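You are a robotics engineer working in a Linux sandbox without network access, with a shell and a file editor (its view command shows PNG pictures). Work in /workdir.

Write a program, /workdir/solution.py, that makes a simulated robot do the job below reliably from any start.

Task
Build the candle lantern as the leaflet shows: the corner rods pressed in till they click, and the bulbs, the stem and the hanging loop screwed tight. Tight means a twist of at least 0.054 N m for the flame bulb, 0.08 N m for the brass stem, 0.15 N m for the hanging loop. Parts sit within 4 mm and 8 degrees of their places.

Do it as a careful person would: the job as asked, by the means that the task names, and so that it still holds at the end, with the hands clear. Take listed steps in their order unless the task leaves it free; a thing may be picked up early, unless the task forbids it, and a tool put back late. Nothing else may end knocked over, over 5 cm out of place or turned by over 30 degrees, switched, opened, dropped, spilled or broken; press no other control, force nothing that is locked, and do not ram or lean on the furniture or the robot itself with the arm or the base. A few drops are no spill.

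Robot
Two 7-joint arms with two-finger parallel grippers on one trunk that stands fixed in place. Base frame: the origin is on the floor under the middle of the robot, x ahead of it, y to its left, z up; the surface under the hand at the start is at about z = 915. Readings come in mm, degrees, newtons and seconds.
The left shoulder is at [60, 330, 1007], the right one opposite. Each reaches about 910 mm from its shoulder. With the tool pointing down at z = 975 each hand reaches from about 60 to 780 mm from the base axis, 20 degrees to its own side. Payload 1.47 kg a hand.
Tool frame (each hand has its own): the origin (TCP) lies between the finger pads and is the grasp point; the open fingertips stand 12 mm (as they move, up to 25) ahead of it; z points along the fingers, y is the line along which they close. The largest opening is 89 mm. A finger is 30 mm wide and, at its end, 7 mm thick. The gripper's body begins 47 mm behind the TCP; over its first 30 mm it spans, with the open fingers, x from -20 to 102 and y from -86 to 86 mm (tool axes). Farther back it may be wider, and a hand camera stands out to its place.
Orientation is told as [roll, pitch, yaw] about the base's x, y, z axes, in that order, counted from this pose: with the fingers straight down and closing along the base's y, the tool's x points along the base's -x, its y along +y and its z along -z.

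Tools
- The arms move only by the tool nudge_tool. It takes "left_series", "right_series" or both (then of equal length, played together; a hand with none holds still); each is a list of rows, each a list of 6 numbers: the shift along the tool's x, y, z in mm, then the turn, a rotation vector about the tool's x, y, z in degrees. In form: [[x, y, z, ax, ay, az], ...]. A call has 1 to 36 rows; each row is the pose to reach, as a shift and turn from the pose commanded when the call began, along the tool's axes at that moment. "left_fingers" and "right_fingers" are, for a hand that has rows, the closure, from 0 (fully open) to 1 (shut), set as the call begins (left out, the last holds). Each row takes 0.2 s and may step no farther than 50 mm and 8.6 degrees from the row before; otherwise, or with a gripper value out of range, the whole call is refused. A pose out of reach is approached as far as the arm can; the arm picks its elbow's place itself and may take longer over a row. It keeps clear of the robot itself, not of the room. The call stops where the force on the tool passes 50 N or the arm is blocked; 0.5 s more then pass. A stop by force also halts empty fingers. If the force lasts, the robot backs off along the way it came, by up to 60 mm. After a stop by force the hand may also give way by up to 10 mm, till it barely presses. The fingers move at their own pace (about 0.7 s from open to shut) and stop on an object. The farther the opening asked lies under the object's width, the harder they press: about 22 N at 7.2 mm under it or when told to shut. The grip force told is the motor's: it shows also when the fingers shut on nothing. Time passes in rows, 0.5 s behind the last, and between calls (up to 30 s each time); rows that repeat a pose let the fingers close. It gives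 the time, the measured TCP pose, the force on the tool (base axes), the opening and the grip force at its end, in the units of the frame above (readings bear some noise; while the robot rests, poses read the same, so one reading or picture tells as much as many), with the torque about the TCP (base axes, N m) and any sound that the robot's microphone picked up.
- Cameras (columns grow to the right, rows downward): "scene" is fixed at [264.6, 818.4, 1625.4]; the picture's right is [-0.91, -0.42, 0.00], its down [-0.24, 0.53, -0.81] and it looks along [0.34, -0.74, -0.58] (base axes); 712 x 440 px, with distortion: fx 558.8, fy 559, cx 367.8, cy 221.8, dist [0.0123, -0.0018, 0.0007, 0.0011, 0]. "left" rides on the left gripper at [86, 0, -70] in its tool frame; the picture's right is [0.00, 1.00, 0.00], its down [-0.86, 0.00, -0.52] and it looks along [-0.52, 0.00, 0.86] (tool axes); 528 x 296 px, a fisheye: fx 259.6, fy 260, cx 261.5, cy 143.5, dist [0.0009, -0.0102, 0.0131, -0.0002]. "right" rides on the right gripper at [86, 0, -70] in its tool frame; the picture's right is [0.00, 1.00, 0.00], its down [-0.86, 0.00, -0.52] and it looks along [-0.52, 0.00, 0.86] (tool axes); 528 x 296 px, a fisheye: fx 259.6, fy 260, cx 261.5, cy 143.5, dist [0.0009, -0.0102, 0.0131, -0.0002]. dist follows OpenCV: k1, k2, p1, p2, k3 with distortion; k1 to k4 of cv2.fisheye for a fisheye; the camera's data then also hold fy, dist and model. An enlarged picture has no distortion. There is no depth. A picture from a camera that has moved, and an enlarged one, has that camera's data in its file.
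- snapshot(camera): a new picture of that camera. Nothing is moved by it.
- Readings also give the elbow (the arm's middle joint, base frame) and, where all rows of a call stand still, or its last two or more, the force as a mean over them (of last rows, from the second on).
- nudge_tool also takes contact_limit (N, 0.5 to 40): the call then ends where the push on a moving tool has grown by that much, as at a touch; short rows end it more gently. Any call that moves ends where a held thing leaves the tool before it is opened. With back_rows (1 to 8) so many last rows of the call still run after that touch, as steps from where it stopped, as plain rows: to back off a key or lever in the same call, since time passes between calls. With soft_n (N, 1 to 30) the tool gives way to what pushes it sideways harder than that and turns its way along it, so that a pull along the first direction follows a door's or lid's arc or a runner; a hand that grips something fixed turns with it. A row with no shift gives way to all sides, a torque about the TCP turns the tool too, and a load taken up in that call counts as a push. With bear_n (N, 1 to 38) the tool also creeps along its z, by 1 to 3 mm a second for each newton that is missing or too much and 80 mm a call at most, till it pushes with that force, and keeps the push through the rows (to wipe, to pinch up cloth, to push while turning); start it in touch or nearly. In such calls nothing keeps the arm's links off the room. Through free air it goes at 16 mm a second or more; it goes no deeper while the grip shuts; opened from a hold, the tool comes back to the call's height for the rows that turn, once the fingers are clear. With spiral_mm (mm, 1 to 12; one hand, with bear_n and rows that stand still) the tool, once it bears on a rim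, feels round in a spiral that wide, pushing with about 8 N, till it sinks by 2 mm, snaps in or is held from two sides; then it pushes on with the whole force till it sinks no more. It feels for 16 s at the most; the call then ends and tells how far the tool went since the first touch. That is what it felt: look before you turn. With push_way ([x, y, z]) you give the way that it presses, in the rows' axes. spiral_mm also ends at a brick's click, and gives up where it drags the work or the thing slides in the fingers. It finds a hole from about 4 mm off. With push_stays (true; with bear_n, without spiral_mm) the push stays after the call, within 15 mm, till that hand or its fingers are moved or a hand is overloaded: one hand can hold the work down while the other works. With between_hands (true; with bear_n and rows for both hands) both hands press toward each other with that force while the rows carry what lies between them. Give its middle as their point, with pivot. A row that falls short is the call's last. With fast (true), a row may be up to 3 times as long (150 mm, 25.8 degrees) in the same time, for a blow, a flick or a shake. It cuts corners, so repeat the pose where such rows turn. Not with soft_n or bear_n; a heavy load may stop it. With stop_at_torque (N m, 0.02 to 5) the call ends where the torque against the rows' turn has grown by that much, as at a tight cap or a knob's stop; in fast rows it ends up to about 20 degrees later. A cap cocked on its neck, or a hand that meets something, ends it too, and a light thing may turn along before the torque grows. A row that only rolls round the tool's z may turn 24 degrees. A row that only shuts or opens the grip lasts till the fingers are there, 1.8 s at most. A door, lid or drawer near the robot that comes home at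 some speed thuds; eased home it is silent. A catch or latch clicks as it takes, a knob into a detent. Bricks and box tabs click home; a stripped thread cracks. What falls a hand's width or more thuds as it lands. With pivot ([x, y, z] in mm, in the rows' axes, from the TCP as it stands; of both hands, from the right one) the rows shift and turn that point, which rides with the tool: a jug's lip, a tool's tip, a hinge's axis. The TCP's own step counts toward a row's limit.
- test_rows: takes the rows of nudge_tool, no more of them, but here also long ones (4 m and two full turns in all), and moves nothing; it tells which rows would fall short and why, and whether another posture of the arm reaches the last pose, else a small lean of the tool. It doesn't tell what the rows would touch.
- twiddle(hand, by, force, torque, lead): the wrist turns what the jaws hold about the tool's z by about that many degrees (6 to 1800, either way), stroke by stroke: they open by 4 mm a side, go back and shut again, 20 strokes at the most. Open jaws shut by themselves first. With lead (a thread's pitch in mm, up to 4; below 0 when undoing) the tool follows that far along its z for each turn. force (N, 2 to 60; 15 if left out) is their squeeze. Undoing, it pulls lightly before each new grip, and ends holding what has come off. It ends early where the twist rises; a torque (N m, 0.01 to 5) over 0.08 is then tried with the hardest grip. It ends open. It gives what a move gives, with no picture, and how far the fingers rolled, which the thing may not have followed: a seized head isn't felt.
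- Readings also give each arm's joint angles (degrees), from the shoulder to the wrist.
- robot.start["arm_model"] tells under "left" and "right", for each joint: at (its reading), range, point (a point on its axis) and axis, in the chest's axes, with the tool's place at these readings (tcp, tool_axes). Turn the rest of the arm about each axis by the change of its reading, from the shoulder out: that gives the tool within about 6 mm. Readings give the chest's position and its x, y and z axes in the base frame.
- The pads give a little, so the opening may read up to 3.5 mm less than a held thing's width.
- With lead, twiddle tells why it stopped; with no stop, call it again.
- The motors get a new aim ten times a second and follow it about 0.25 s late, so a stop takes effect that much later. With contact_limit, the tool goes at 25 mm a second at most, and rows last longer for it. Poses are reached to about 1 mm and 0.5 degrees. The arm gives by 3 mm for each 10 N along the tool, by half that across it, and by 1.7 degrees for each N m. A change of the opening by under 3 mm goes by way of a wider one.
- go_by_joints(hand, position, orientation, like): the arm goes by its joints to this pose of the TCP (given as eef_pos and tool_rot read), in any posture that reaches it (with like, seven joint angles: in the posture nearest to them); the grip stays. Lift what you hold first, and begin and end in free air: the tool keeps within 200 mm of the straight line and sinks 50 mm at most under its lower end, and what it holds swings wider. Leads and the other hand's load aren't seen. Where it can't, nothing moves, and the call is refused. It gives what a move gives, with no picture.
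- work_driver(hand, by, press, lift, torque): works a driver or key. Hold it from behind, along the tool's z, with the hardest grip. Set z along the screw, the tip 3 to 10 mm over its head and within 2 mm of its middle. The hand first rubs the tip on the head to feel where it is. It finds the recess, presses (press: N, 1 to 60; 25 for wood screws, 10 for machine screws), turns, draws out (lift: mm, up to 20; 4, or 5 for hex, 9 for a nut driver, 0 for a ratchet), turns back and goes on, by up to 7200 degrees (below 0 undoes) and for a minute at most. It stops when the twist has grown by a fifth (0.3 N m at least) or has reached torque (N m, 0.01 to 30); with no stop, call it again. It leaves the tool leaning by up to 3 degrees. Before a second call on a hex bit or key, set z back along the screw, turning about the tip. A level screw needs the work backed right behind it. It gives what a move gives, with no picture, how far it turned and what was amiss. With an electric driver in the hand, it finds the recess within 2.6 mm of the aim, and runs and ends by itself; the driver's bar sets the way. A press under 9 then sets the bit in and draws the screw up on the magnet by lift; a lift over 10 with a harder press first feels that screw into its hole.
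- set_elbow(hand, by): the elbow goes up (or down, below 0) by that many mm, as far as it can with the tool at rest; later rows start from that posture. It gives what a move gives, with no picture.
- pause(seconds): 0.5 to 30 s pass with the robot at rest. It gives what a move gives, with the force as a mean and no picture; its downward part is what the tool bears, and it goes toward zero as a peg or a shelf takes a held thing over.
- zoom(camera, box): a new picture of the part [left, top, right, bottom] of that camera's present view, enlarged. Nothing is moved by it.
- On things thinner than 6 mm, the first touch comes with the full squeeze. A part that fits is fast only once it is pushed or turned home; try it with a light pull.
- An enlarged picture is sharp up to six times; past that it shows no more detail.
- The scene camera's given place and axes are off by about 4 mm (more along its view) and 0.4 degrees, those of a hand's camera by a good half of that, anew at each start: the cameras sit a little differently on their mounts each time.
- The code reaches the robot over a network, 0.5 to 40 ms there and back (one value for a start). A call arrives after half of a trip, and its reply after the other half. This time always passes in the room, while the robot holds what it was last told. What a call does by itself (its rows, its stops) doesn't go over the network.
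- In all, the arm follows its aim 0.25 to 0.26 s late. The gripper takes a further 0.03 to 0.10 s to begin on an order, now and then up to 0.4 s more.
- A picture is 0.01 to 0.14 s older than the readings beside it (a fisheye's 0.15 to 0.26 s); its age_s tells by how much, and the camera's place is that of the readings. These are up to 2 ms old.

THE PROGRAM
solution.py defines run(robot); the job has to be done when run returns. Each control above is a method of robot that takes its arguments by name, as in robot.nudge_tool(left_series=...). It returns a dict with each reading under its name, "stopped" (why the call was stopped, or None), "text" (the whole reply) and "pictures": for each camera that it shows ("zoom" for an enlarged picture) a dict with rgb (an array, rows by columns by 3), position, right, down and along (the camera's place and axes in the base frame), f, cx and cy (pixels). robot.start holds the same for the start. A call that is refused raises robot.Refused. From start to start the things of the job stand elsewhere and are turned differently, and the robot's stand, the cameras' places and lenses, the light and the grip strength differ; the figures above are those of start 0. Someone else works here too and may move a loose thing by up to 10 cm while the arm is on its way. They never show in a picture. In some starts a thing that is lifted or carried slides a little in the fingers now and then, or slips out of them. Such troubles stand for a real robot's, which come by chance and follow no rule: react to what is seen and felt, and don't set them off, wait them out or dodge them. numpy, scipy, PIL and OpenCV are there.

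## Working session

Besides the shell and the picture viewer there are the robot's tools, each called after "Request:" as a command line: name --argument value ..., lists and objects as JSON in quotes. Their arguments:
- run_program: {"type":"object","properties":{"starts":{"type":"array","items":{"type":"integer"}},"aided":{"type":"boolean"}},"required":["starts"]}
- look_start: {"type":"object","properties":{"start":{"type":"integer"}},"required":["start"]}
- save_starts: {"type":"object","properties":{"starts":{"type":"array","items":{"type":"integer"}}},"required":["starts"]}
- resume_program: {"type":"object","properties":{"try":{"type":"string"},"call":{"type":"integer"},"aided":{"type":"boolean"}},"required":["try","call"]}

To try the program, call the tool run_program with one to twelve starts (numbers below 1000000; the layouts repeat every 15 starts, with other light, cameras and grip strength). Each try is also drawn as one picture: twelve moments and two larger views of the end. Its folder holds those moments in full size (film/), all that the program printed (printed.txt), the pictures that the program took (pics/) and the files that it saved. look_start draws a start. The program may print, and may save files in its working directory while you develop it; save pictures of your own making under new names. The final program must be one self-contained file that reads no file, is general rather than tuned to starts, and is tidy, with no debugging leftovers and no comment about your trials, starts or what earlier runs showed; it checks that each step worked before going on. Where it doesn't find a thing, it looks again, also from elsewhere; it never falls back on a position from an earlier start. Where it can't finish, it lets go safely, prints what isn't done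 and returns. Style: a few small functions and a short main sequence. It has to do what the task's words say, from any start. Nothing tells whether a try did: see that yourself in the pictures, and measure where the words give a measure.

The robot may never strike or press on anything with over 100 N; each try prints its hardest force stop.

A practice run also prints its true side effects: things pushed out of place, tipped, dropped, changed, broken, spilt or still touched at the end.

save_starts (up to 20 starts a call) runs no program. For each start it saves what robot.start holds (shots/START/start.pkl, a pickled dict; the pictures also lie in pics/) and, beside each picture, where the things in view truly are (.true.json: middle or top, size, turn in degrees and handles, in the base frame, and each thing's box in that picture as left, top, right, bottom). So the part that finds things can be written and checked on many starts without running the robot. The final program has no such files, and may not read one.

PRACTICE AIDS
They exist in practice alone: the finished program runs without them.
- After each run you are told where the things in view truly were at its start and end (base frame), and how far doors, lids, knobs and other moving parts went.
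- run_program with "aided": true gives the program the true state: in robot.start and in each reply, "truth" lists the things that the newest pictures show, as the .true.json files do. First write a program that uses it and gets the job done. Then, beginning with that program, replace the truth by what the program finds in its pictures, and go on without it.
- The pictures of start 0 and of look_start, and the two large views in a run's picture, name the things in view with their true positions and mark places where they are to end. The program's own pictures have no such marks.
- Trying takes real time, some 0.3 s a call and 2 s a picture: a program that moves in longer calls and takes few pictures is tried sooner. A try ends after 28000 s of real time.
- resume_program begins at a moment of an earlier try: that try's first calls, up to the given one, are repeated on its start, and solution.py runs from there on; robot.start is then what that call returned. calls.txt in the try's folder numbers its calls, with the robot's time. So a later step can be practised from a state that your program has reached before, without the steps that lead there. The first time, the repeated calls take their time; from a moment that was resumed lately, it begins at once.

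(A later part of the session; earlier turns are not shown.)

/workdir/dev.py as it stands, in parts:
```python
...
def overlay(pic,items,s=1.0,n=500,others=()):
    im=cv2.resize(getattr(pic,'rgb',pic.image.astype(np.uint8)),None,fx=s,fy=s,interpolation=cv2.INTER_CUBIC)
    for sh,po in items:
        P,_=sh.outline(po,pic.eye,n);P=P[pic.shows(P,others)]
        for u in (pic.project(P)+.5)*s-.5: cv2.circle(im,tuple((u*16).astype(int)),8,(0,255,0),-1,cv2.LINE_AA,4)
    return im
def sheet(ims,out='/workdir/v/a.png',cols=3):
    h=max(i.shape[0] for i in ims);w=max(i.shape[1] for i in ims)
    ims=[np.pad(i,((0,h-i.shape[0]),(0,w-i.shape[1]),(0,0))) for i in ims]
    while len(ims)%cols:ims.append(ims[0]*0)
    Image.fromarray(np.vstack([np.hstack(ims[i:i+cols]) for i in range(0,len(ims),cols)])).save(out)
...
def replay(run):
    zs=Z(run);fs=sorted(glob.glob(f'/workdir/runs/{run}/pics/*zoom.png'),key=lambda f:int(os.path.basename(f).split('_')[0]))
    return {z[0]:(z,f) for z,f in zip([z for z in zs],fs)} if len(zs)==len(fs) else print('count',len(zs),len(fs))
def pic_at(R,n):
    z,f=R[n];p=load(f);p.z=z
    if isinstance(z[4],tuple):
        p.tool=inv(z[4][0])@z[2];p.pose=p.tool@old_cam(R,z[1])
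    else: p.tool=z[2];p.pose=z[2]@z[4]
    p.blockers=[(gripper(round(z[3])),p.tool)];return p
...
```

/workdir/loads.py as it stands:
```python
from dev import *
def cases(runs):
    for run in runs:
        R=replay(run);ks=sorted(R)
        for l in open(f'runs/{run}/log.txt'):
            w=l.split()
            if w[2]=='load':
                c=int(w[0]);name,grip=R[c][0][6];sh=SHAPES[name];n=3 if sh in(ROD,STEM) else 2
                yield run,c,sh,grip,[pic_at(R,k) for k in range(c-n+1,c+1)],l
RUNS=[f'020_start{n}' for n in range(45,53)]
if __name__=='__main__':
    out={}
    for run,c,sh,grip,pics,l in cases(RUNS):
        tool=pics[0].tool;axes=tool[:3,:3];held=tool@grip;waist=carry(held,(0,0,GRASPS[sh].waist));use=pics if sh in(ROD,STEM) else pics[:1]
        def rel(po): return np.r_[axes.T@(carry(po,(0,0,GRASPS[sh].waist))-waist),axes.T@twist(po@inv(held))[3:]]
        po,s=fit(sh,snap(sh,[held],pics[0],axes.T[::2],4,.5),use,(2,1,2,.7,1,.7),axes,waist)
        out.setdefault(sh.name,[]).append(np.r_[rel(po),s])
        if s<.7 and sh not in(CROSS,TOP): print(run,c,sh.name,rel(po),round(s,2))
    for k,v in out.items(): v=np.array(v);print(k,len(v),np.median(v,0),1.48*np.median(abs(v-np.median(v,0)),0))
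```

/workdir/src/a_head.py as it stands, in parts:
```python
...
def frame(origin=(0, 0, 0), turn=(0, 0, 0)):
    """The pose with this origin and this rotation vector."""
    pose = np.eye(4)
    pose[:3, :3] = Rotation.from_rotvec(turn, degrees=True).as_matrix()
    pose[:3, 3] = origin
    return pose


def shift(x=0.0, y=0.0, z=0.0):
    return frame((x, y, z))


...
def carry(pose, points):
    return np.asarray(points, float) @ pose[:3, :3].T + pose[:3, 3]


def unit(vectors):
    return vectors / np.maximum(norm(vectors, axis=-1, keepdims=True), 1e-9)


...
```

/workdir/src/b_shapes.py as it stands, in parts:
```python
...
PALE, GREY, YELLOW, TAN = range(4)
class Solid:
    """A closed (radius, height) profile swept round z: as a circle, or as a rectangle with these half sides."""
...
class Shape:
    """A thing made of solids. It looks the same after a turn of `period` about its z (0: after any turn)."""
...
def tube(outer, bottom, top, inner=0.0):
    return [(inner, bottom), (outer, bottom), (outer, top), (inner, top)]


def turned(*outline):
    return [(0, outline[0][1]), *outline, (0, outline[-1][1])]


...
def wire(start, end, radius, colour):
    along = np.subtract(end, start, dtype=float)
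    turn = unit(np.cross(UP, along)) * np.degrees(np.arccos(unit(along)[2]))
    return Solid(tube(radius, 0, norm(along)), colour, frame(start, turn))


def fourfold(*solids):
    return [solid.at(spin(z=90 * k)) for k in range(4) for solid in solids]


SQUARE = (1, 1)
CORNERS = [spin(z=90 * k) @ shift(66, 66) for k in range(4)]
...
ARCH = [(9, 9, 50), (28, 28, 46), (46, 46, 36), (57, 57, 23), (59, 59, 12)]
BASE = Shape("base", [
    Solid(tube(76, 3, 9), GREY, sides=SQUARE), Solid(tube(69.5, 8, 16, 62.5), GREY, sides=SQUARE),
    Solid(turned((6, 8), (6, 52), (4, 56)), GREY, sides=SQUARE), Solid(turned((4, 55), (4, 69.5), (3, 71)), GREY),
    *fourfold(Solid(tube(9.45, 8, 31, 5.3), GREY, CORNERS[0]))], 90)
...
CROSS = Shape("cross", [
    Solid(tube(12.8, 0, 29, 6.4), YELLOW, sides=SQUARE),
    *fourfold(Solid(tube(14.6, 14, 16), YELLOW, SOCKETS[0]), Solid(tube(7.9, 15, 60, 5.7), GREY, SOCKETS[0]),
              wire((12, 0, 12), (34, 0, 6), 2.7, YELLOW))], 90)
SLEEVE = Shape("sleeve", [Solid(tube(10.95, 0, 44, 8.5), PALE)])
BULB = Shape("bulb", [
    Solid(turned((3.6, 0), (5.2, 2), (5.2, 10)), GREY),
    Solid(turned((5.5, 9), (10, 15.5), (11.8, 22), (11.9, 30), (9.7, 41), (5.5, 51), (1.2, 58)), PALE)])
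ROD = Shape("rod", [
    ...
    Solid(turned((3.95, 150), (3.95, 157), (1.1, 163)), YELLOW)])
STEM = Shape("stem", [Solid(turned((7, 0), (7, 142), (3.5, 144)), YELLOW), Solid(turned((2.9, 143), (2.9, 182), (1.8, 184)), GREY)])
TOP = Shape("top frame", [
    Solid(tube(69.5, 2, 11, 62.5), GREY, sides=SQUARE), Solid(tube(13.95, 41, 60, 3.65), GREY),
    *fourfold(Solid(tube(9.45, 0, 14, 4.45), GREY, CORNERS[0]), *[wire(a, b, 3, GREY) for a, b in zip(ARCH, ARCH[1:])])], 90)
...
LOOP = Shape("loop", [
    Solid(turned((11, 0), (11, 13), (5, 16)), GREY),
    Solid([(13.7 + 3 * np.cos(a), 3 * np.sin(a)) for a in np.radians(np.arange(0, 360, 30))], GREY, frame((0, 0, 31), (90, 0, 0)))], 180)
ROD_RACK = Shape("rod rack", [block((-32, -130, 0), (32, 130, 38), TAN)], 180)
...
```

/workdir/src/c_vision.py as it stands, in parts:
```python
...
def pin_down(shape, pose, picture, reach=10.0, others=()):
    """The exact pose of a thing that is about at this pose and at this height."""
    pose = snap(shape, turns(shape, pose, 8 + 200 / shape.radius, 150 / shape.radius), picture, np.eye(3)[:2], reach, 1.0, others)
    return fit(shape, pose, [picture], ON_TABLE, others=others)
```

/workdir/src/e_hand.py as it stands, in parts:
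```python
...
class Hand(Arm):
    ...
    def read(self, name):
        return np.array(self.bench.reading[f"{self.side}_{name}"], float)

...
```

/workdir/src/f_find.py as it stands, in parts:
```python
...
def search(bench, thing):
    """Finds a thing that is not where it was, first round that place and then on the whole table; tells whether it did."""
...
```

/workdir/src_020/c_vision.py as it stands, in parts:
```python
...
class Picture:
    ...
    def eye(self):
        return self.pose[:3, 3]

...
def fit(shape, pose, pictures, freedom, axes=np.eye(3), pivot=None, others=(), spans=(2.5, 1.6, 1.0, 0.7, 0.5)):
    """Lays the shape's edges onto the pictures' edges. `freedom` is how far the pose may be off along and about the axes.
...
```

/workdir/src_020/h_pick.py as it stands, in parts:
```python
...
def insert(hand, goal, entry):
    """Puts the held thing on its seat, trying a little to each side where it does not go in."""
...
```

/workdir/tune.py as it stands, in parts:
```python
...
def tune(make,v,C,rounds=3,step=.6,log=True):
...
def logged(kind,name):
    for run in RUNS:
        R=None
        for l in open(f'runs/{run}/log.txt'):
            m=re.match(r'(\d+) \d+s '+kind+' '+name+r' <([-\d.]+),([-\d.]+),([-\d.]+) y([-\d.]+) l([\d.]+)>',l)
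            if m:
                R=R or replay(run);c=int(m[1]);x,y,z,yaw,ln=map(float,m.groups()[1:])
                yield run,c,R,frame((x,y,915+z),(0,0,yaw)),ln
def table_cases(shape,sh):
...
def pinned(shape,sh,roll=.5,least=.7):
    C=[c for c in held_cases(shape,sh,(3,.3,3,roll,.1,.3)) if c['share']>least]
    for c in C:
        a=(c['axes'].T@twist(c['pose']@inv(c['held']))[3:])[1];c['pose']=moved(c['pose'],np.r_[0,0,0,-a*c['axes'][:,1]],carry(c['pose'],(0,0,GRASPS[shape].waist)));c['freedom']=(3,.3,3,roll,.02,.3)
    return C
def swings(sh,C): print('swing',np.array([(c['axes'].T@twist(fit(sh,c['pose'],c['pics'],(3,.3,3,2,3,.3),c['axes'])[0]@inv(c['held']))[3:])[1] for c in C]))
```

View /workdir/v/a.png

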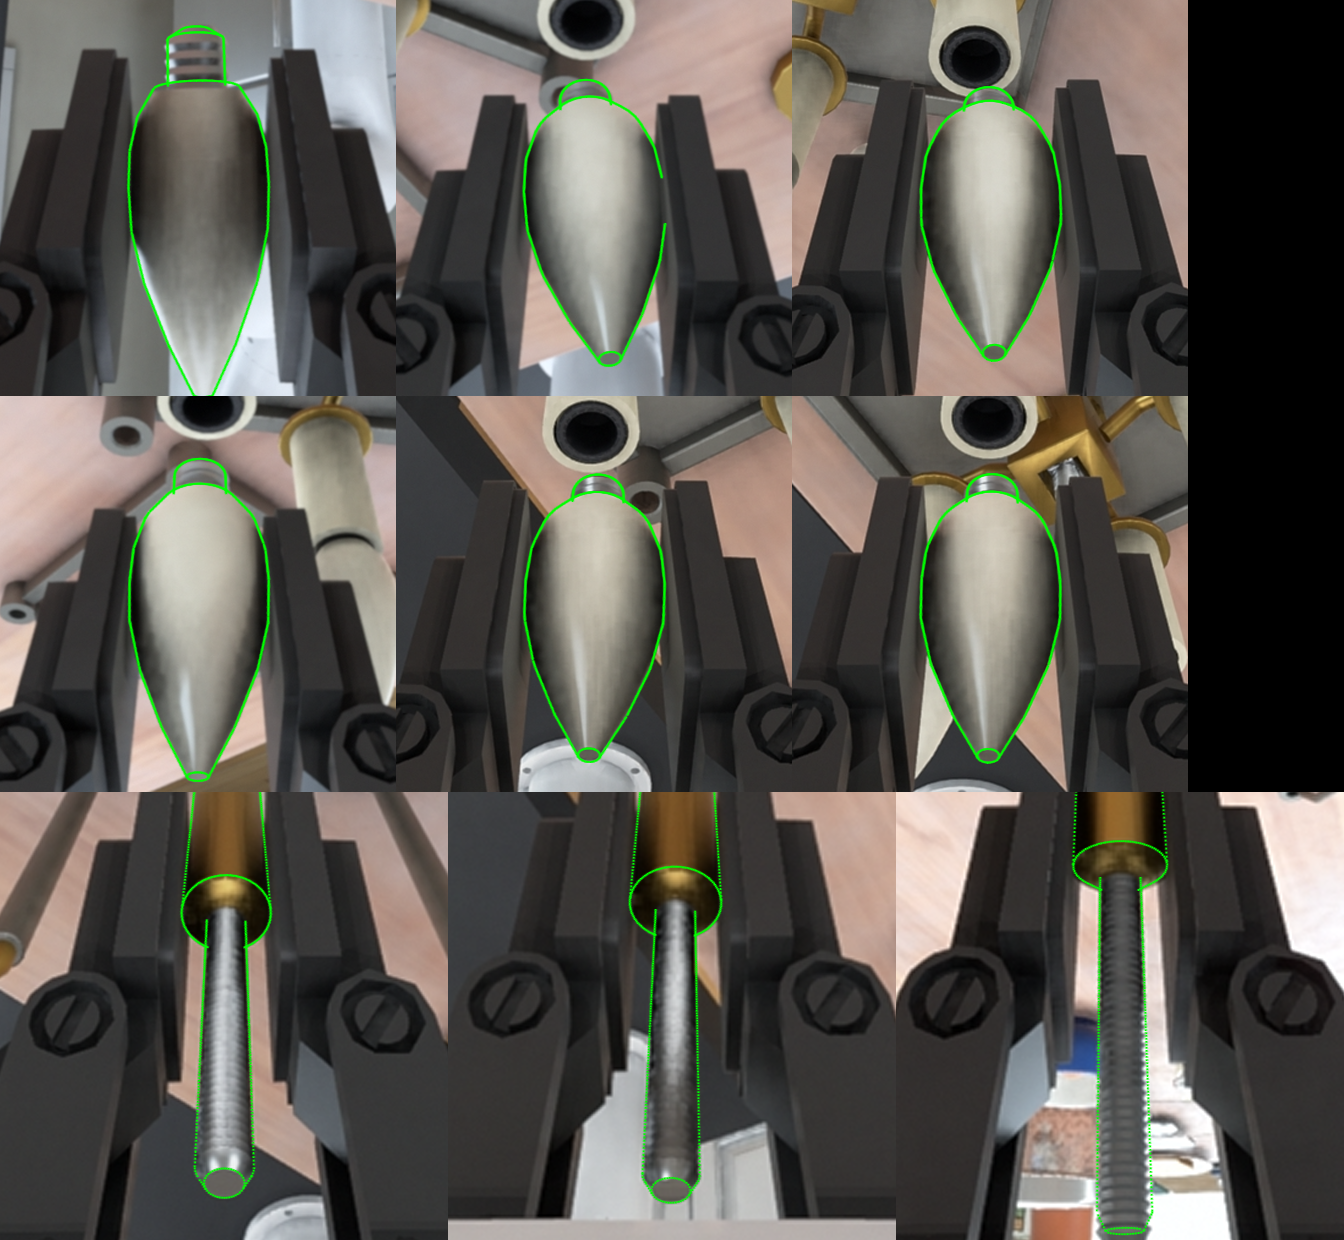

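```bash
cd /workdir && python3 - <<'E'
s=open('src/b_shapes.py').read()
def sub(a,b):
    global s;assert a in s,a;s=s.replace(a,b)
sub("turned((3.6, 0), (5.2, 2), (5.2, 10))","turned((2.5, 0), (5, 1.7), (5, 11.5))")
sub("turned((5.5, 9), (10, 15.5), (11.8, 22), (11.9, 30), (9.7, 41), (5.5, 51), (1.2, 58))","turned((7.5, 10.6), (10.35, 15.5), (11.6, 21), (11.75, 27), (11.2, 34), (9.1, 42), (5.3, 51), (1.5, 58.1))")
sub("turned((11, 0), (11, 13), (5, 16))","turned((10.9, 0), (10.9, 12.3), (5, 16))")
sub("13.7 + 3 * np.cos(a), 3 * np.sin(a)","13.85 + 3.1 * np.cos(a), 3.1 * np.sin(a)");sub("frame((0, 0, 31), (90","frame((0, 0, 31.1), (90")
sub('STEM = Shape("stem", [Solid(turned((7, 0), (7, 142), (3.5, 144)), YELLOW), Solid(turned((2.9, 143), (2.9, 182), (1.8, 184)), GREY)])',
'STEM = Shape("stem", [\n    Solid(turned((6.4, 0), (6.9, 0.6), (6.9, 142.1), (3.5, 144.6)), YELLOW), Solid(turned((2.9, 143), (2.9, 182.4), (2, 184)), GREY)])')
open('src/b_shapes.py','w').write(s)
E
cat > /tmp/t.py <<'E'
import sys;sys.path.insert(0,'/workdir')
from tune import *
def make(P,z0,z1,o,i,zr,r,hole,zt,c,zs,zs2,zp):
    return Shape("base", [
    Solid(tube(P, z0, z1), GREY, sides=SQUARE), Solid(tube(o, 8, zr, i), GREY, sides=SQUARE),
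    Solid(turned((6, 8), (6, zs), (4, zs2)), GREY, sides=SQUARE), Solid(turned((3.9, 55), (3.9, zp-1.5), (2.7, zp)), GREY),
    *fourfold(Solid(tube(r, 8, zt, hole), GREY, shift(c,c)))], 90)
v=[76,3,9,69.5,62.5,16,9.45,5.3,31,66,52,56,71]
C=[]
for run in RUNS[::1]:
    R=replay(run);ks=sorted(R)
    for l in [l for l in open(f'runs/{run}/log.txt') if ' mount ' in l][:2]:
        c=int(l.split()[0]);x,y,z,yaw=map(float,re.search(r'<([-\d.]+),([-\d.]+),([-\d.]+) y([-\d.]+)',l).groups())
        for k in [k for k in ks if k<=c][-5:][len(C)%2::2][:2]:
            p=pic_at(R,k);fr=(3,3,.02,.2,.2,3);po,s=fit(BASE,pin_down(BASE,frame((x,y,915),(0,0,yaw)),p,8)[0],[p],fr)
            C.append(dict(pose=po,pics=[p],freedom=fr,axes=np.eye(3)))
print(len(C))
v=tune(make,v,C,3,.5);sh=make(*v)
print(np.array([(fit(sh,c['pose'],c['pics'],(3,3,3,1,1,3))[0])[2,3]-915 for c in C]))
sheet([overlay(c['pics'][0],[(sh,c['pose'])],1.3,900) for c in C[:4]],cols=2)
E
cat > /tmp/t2.py <<'E'
import sys;sys.path.insert(0,'/workdir')
from tune import *
def make(h,i,zt,d,R,z0,z1,r,ri,zs,za,zb):
    S=shift(d)
    return Shape("cross", [Solid(tube(h, 0, zt, i), YELLOW, sides=SQUARE),
    *fourfold(Solid(tube(R, z0, z1), YELLOW, S), Solid(tube(r, 15, zs, ri), GREY, S),wire((12, 0, za), (34, 0, zb), 2.7, YELLOW))], 90)
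v=[12.8,6.4,29,46,14.6,14,16,7.9,5.7,60,12,6]
C=table_cases(CROSS,CROSS)+pinned(CROSS,CROSS,.5,.6);print(len(C))
v=tune(make,v,C,3,.5);sh=make(*v);swings(sh,C[-7:])
ims=[overlay(c['pics'][0],[(sh,c['pose'])],1.3,900) for c in (C[0],C[-1])]
def make(o,i,z0,z1,R,h0,h1,hole,r,zt,ri,zb):
    return Shape("top frame", [Solid(tube(o, z0, z1, i), GREY, sides=SQUARE), Solid(tube(R, h0, h1, hole), GREY),
    *fourfold(Solid(tube(r, zb, zt, ri), GREY, CORNERS[0]), *[wire(a, b, 3, GREY) for a, b in zip(ARCH, ARCH[1:])])], 90)
v=[69.5,62.5,2,11,13.95,41,60,3.65,9.45,14,4.45,0]
C=table_cases(TOP,TOP)+pinned(TOP,TOP,.5,.6);print(len(C))
v=tune(make,v,C,3,.5);sh=make(*v);swings(sh,C[-3:])
sheet(ims+[overlay(c['pics'][0],[(sh,c['pose'])],1.3,900) for c in (C[0],C[-1])],'/workdir/v/b.png',cols=2)
E
python3 /tmp/t.py > /tmp/o1 & python3 /tmp/t2.py; wait; cat /tmp/o1
```

```text
14
[12.8  6.4 29.  46.  14.6 14.  16.   7.9  5.7 60.  12.   6. ] 0.47976151743901785
[12.78  6.48 28.5  45.87 14.67 13.25 15.67  7.77  5.66 60.39 11.5   5.5 ] 0.563
[12.78  6.41 28.08 45.88 14.65 13.25 15.36  7.72  5.73 60.31 11.8   5.5 ] 0.59
[12.81  6.41 28.08 45.88 14.65 13.16 15.12  7.72  5.75 60.28 11.8   5.5 ] 0.593
swing [-0.01 -0.08  0.21 -0.03  0.47 -0.12  0.08]
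5
[69.5  62.5   2.   11.   13.95 41.   60.    3.65  9.45 14.    4.45  0.  ] 0.3457344570940009
[70.   62.03  1.84 10.72 13.99 40.5  60.6   3.64  9.44 14.26  4.45  0.  ] 0.439
[69.99 62.2   1.67 10.72 13.97 40.5  60.36  3.63  9.44 14.09  4.45 -0.05] 0.456
[70.   62.21  1.68 10.72 13.96 40.5  60.28  3.6   9.44 14.1   4.43 -0.05] 0.459
swing [1.13 0.31 0.15]
32
[76.    3.    9.   69.5  62.5  16.    9.45  5.3  31.   66.   52.   56.   71.  ] 0.47279646318457136
[75.88  2.25  9.5  69.   62.48 15.85  9.44  5.3  30.95 65.91 51.5  55.5  70.99] 0.52
[75.74  1.97  9.41 69.31 62.45 15.73  9.43  5.3  30.98 65.83 51.2  55.8  71.29] 0.536
[75.7   1.7   9.32 69.29 62.45 15.67  9.43  5.3  31.02 65.79 51.38 55.98 71.11] 0.541
[-2.26 -0.82 -0.07 -0.77  1.22 -1.11  1.32 -0.07 -0.94 -0.53  0.02 -0.67  1.13 -1.46  0.18 -0.21 -1.37 -0.03 -0.22  0.15  0.41 -0.23  0.86  0.2   0.81 -0.52  0.14  0.13
  0.12 -0.21 -0.04 -0.06]
```

View /workdir/v/b.png

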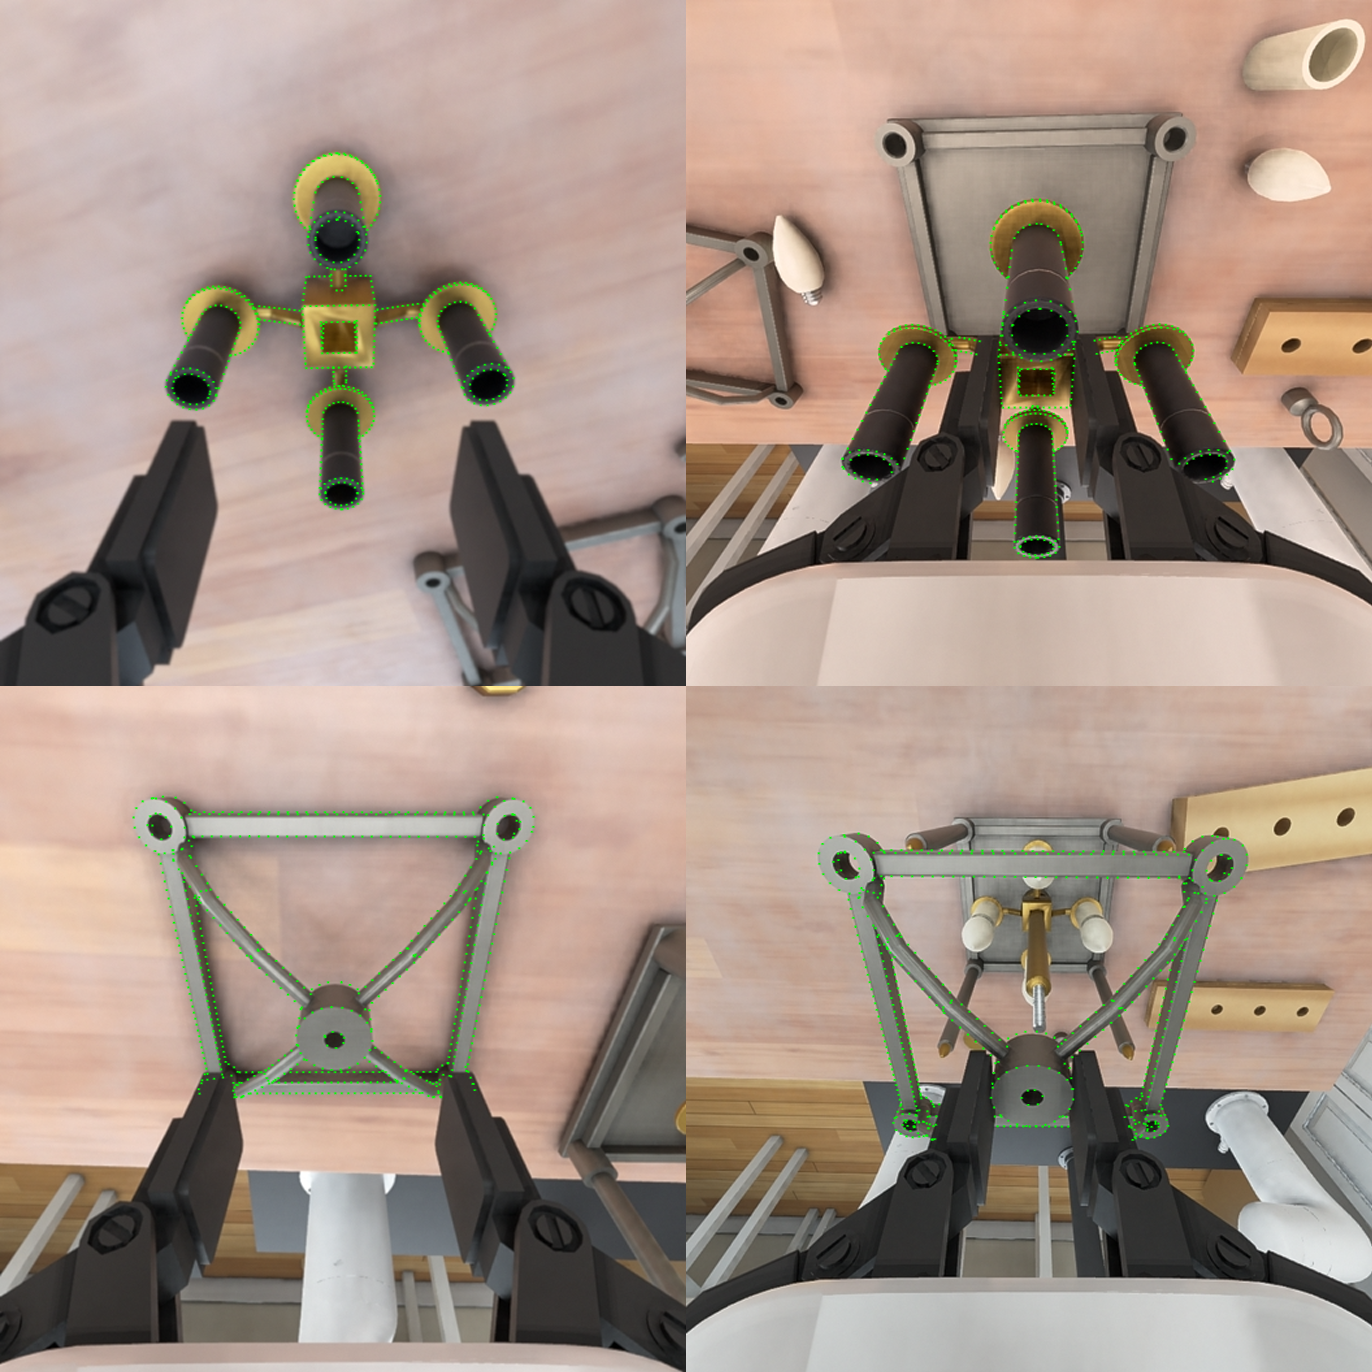

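```bash
cd /workdir && python3 - <<'E'
s=open('src/b_shapes.py').read()
def sub(a,b):
    global s;assert a in s,a;s=s.replace(a,b)
sub("tube(76, 3, 9)","tube(75.9, 2, 9.3)");sub("tube(69.5, 8, 16, 62.5)","tube(69.5, 8, 15.8, 62.6)");sub("(6, 52), (4, 56)","(6, 51.4), (4, 56)");sub("(4, 55), (4, 69.5), (3, 71)","(3.9, 55), (3.9, 69.5), (2.7, 71)")
sub("tube(12.8, 0, 29, 6.4)","tube(12.8, 0, 28.1, 6.4)");sub("tube(14.6, 14, 16)","tube(14.65, 13.1, 15.1)");sub("tube(7.9, 15, 60, 5.7)","tube(7.75, 15, 60.2, 5.75)");sub("(12, 0, 12), (34, 0, 6)","(12, 0, 11.8), (34, 0, 5.5)")
sub("tube(69.5, 2, 11, 62.5)","tube(70, 1.7, 10.7, 62.2)");sub("tube(13.95, 41, 60, 3.65)","tube(13.95, 40.5, 60.2, 3.6)")
open('src/b_shapes.py','w').write(s)
E
cat > /tmp/t.py <<'E'
import sys;sys.path.insert(0,'/workdir')
from tune import *
G=[]
for run in RUNS:
    R=replay(run);ks=sorted(R)
    for l in [l for l in open(f'runs/{run}/log.txt') if ' mount ' in l][:2]:
        c=int(l.split()[0]);x,y,z,yaw=map(float,re.search(r'<([-\d.]+),([-\d.]+),([-\d.]+) y([-\d.]+)',l).groups())
        ps=[pic_at(R,k) for k in [k for k in ks if k<=c][-5:]]
        G.append([(p,pin_down(BASE,frame((x,y,915),(0,0,yaw)),p,8)[0]) for p in ps])
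for fr in((3,3,.02,.02,.02,3),(3,3,.02,.2,.2,3),(3,3,.2,.1,.1,3),(3,3,1.5,.3,.3,3)):
    A=[];b=[];Zs=[]
    for g in G:
        F=[fit(BASE,po,[p],fr)[0] for p,po in g];X=np.array([carry(f,(0,0,31))[:2] for f in F]);Zs+=[f[2,3]-915 for f in F]
        d=np.array([(f[:3,3]-p.eye) for f,(p,_) in zip(F,g)]);t=d[:,:2]/-d[:,2:];s=unit(t)[:,::-1]*(1,-1)
        A.append(np.c_[(t-t.mean(0)).ravel(),(s-s.mean(0)).ravel()]);b.append((X-X.mean(0)).ravel())
    A=np.vstack(A);b=np.concatenate(b);k=np.linalg.lstsq(A,b,rcond=None)[0]
    print(fr,'k',k,'rms',b.std().round(2),(b-A@k).std().round(2),'z',np.mean(Zs).round(2),np.std(Zs).round(2))
E
python3 /tmp/t.py
```

```text
(3, 3, 0.02, 0.02, 0.02, 3) k [-2.2  0.1] rms 0.84 0.65 z -0.0 0.0
(3, 3, 0.02, 0.2, 0.2, 3) k [-2.15  0.1 ] rms 0.82 0.63 z -0.0 0.0
(3, 3, 0.2, 0.1, 0.1, 3) k [-2.07  0.08] rms 0.81 0.63 z -0.19 0.16
(3, 3, 1.5, 0.3, 0.3, 3) k [-1.56  0.06] rms 0.7 0.58 z -0.86 0.66
```

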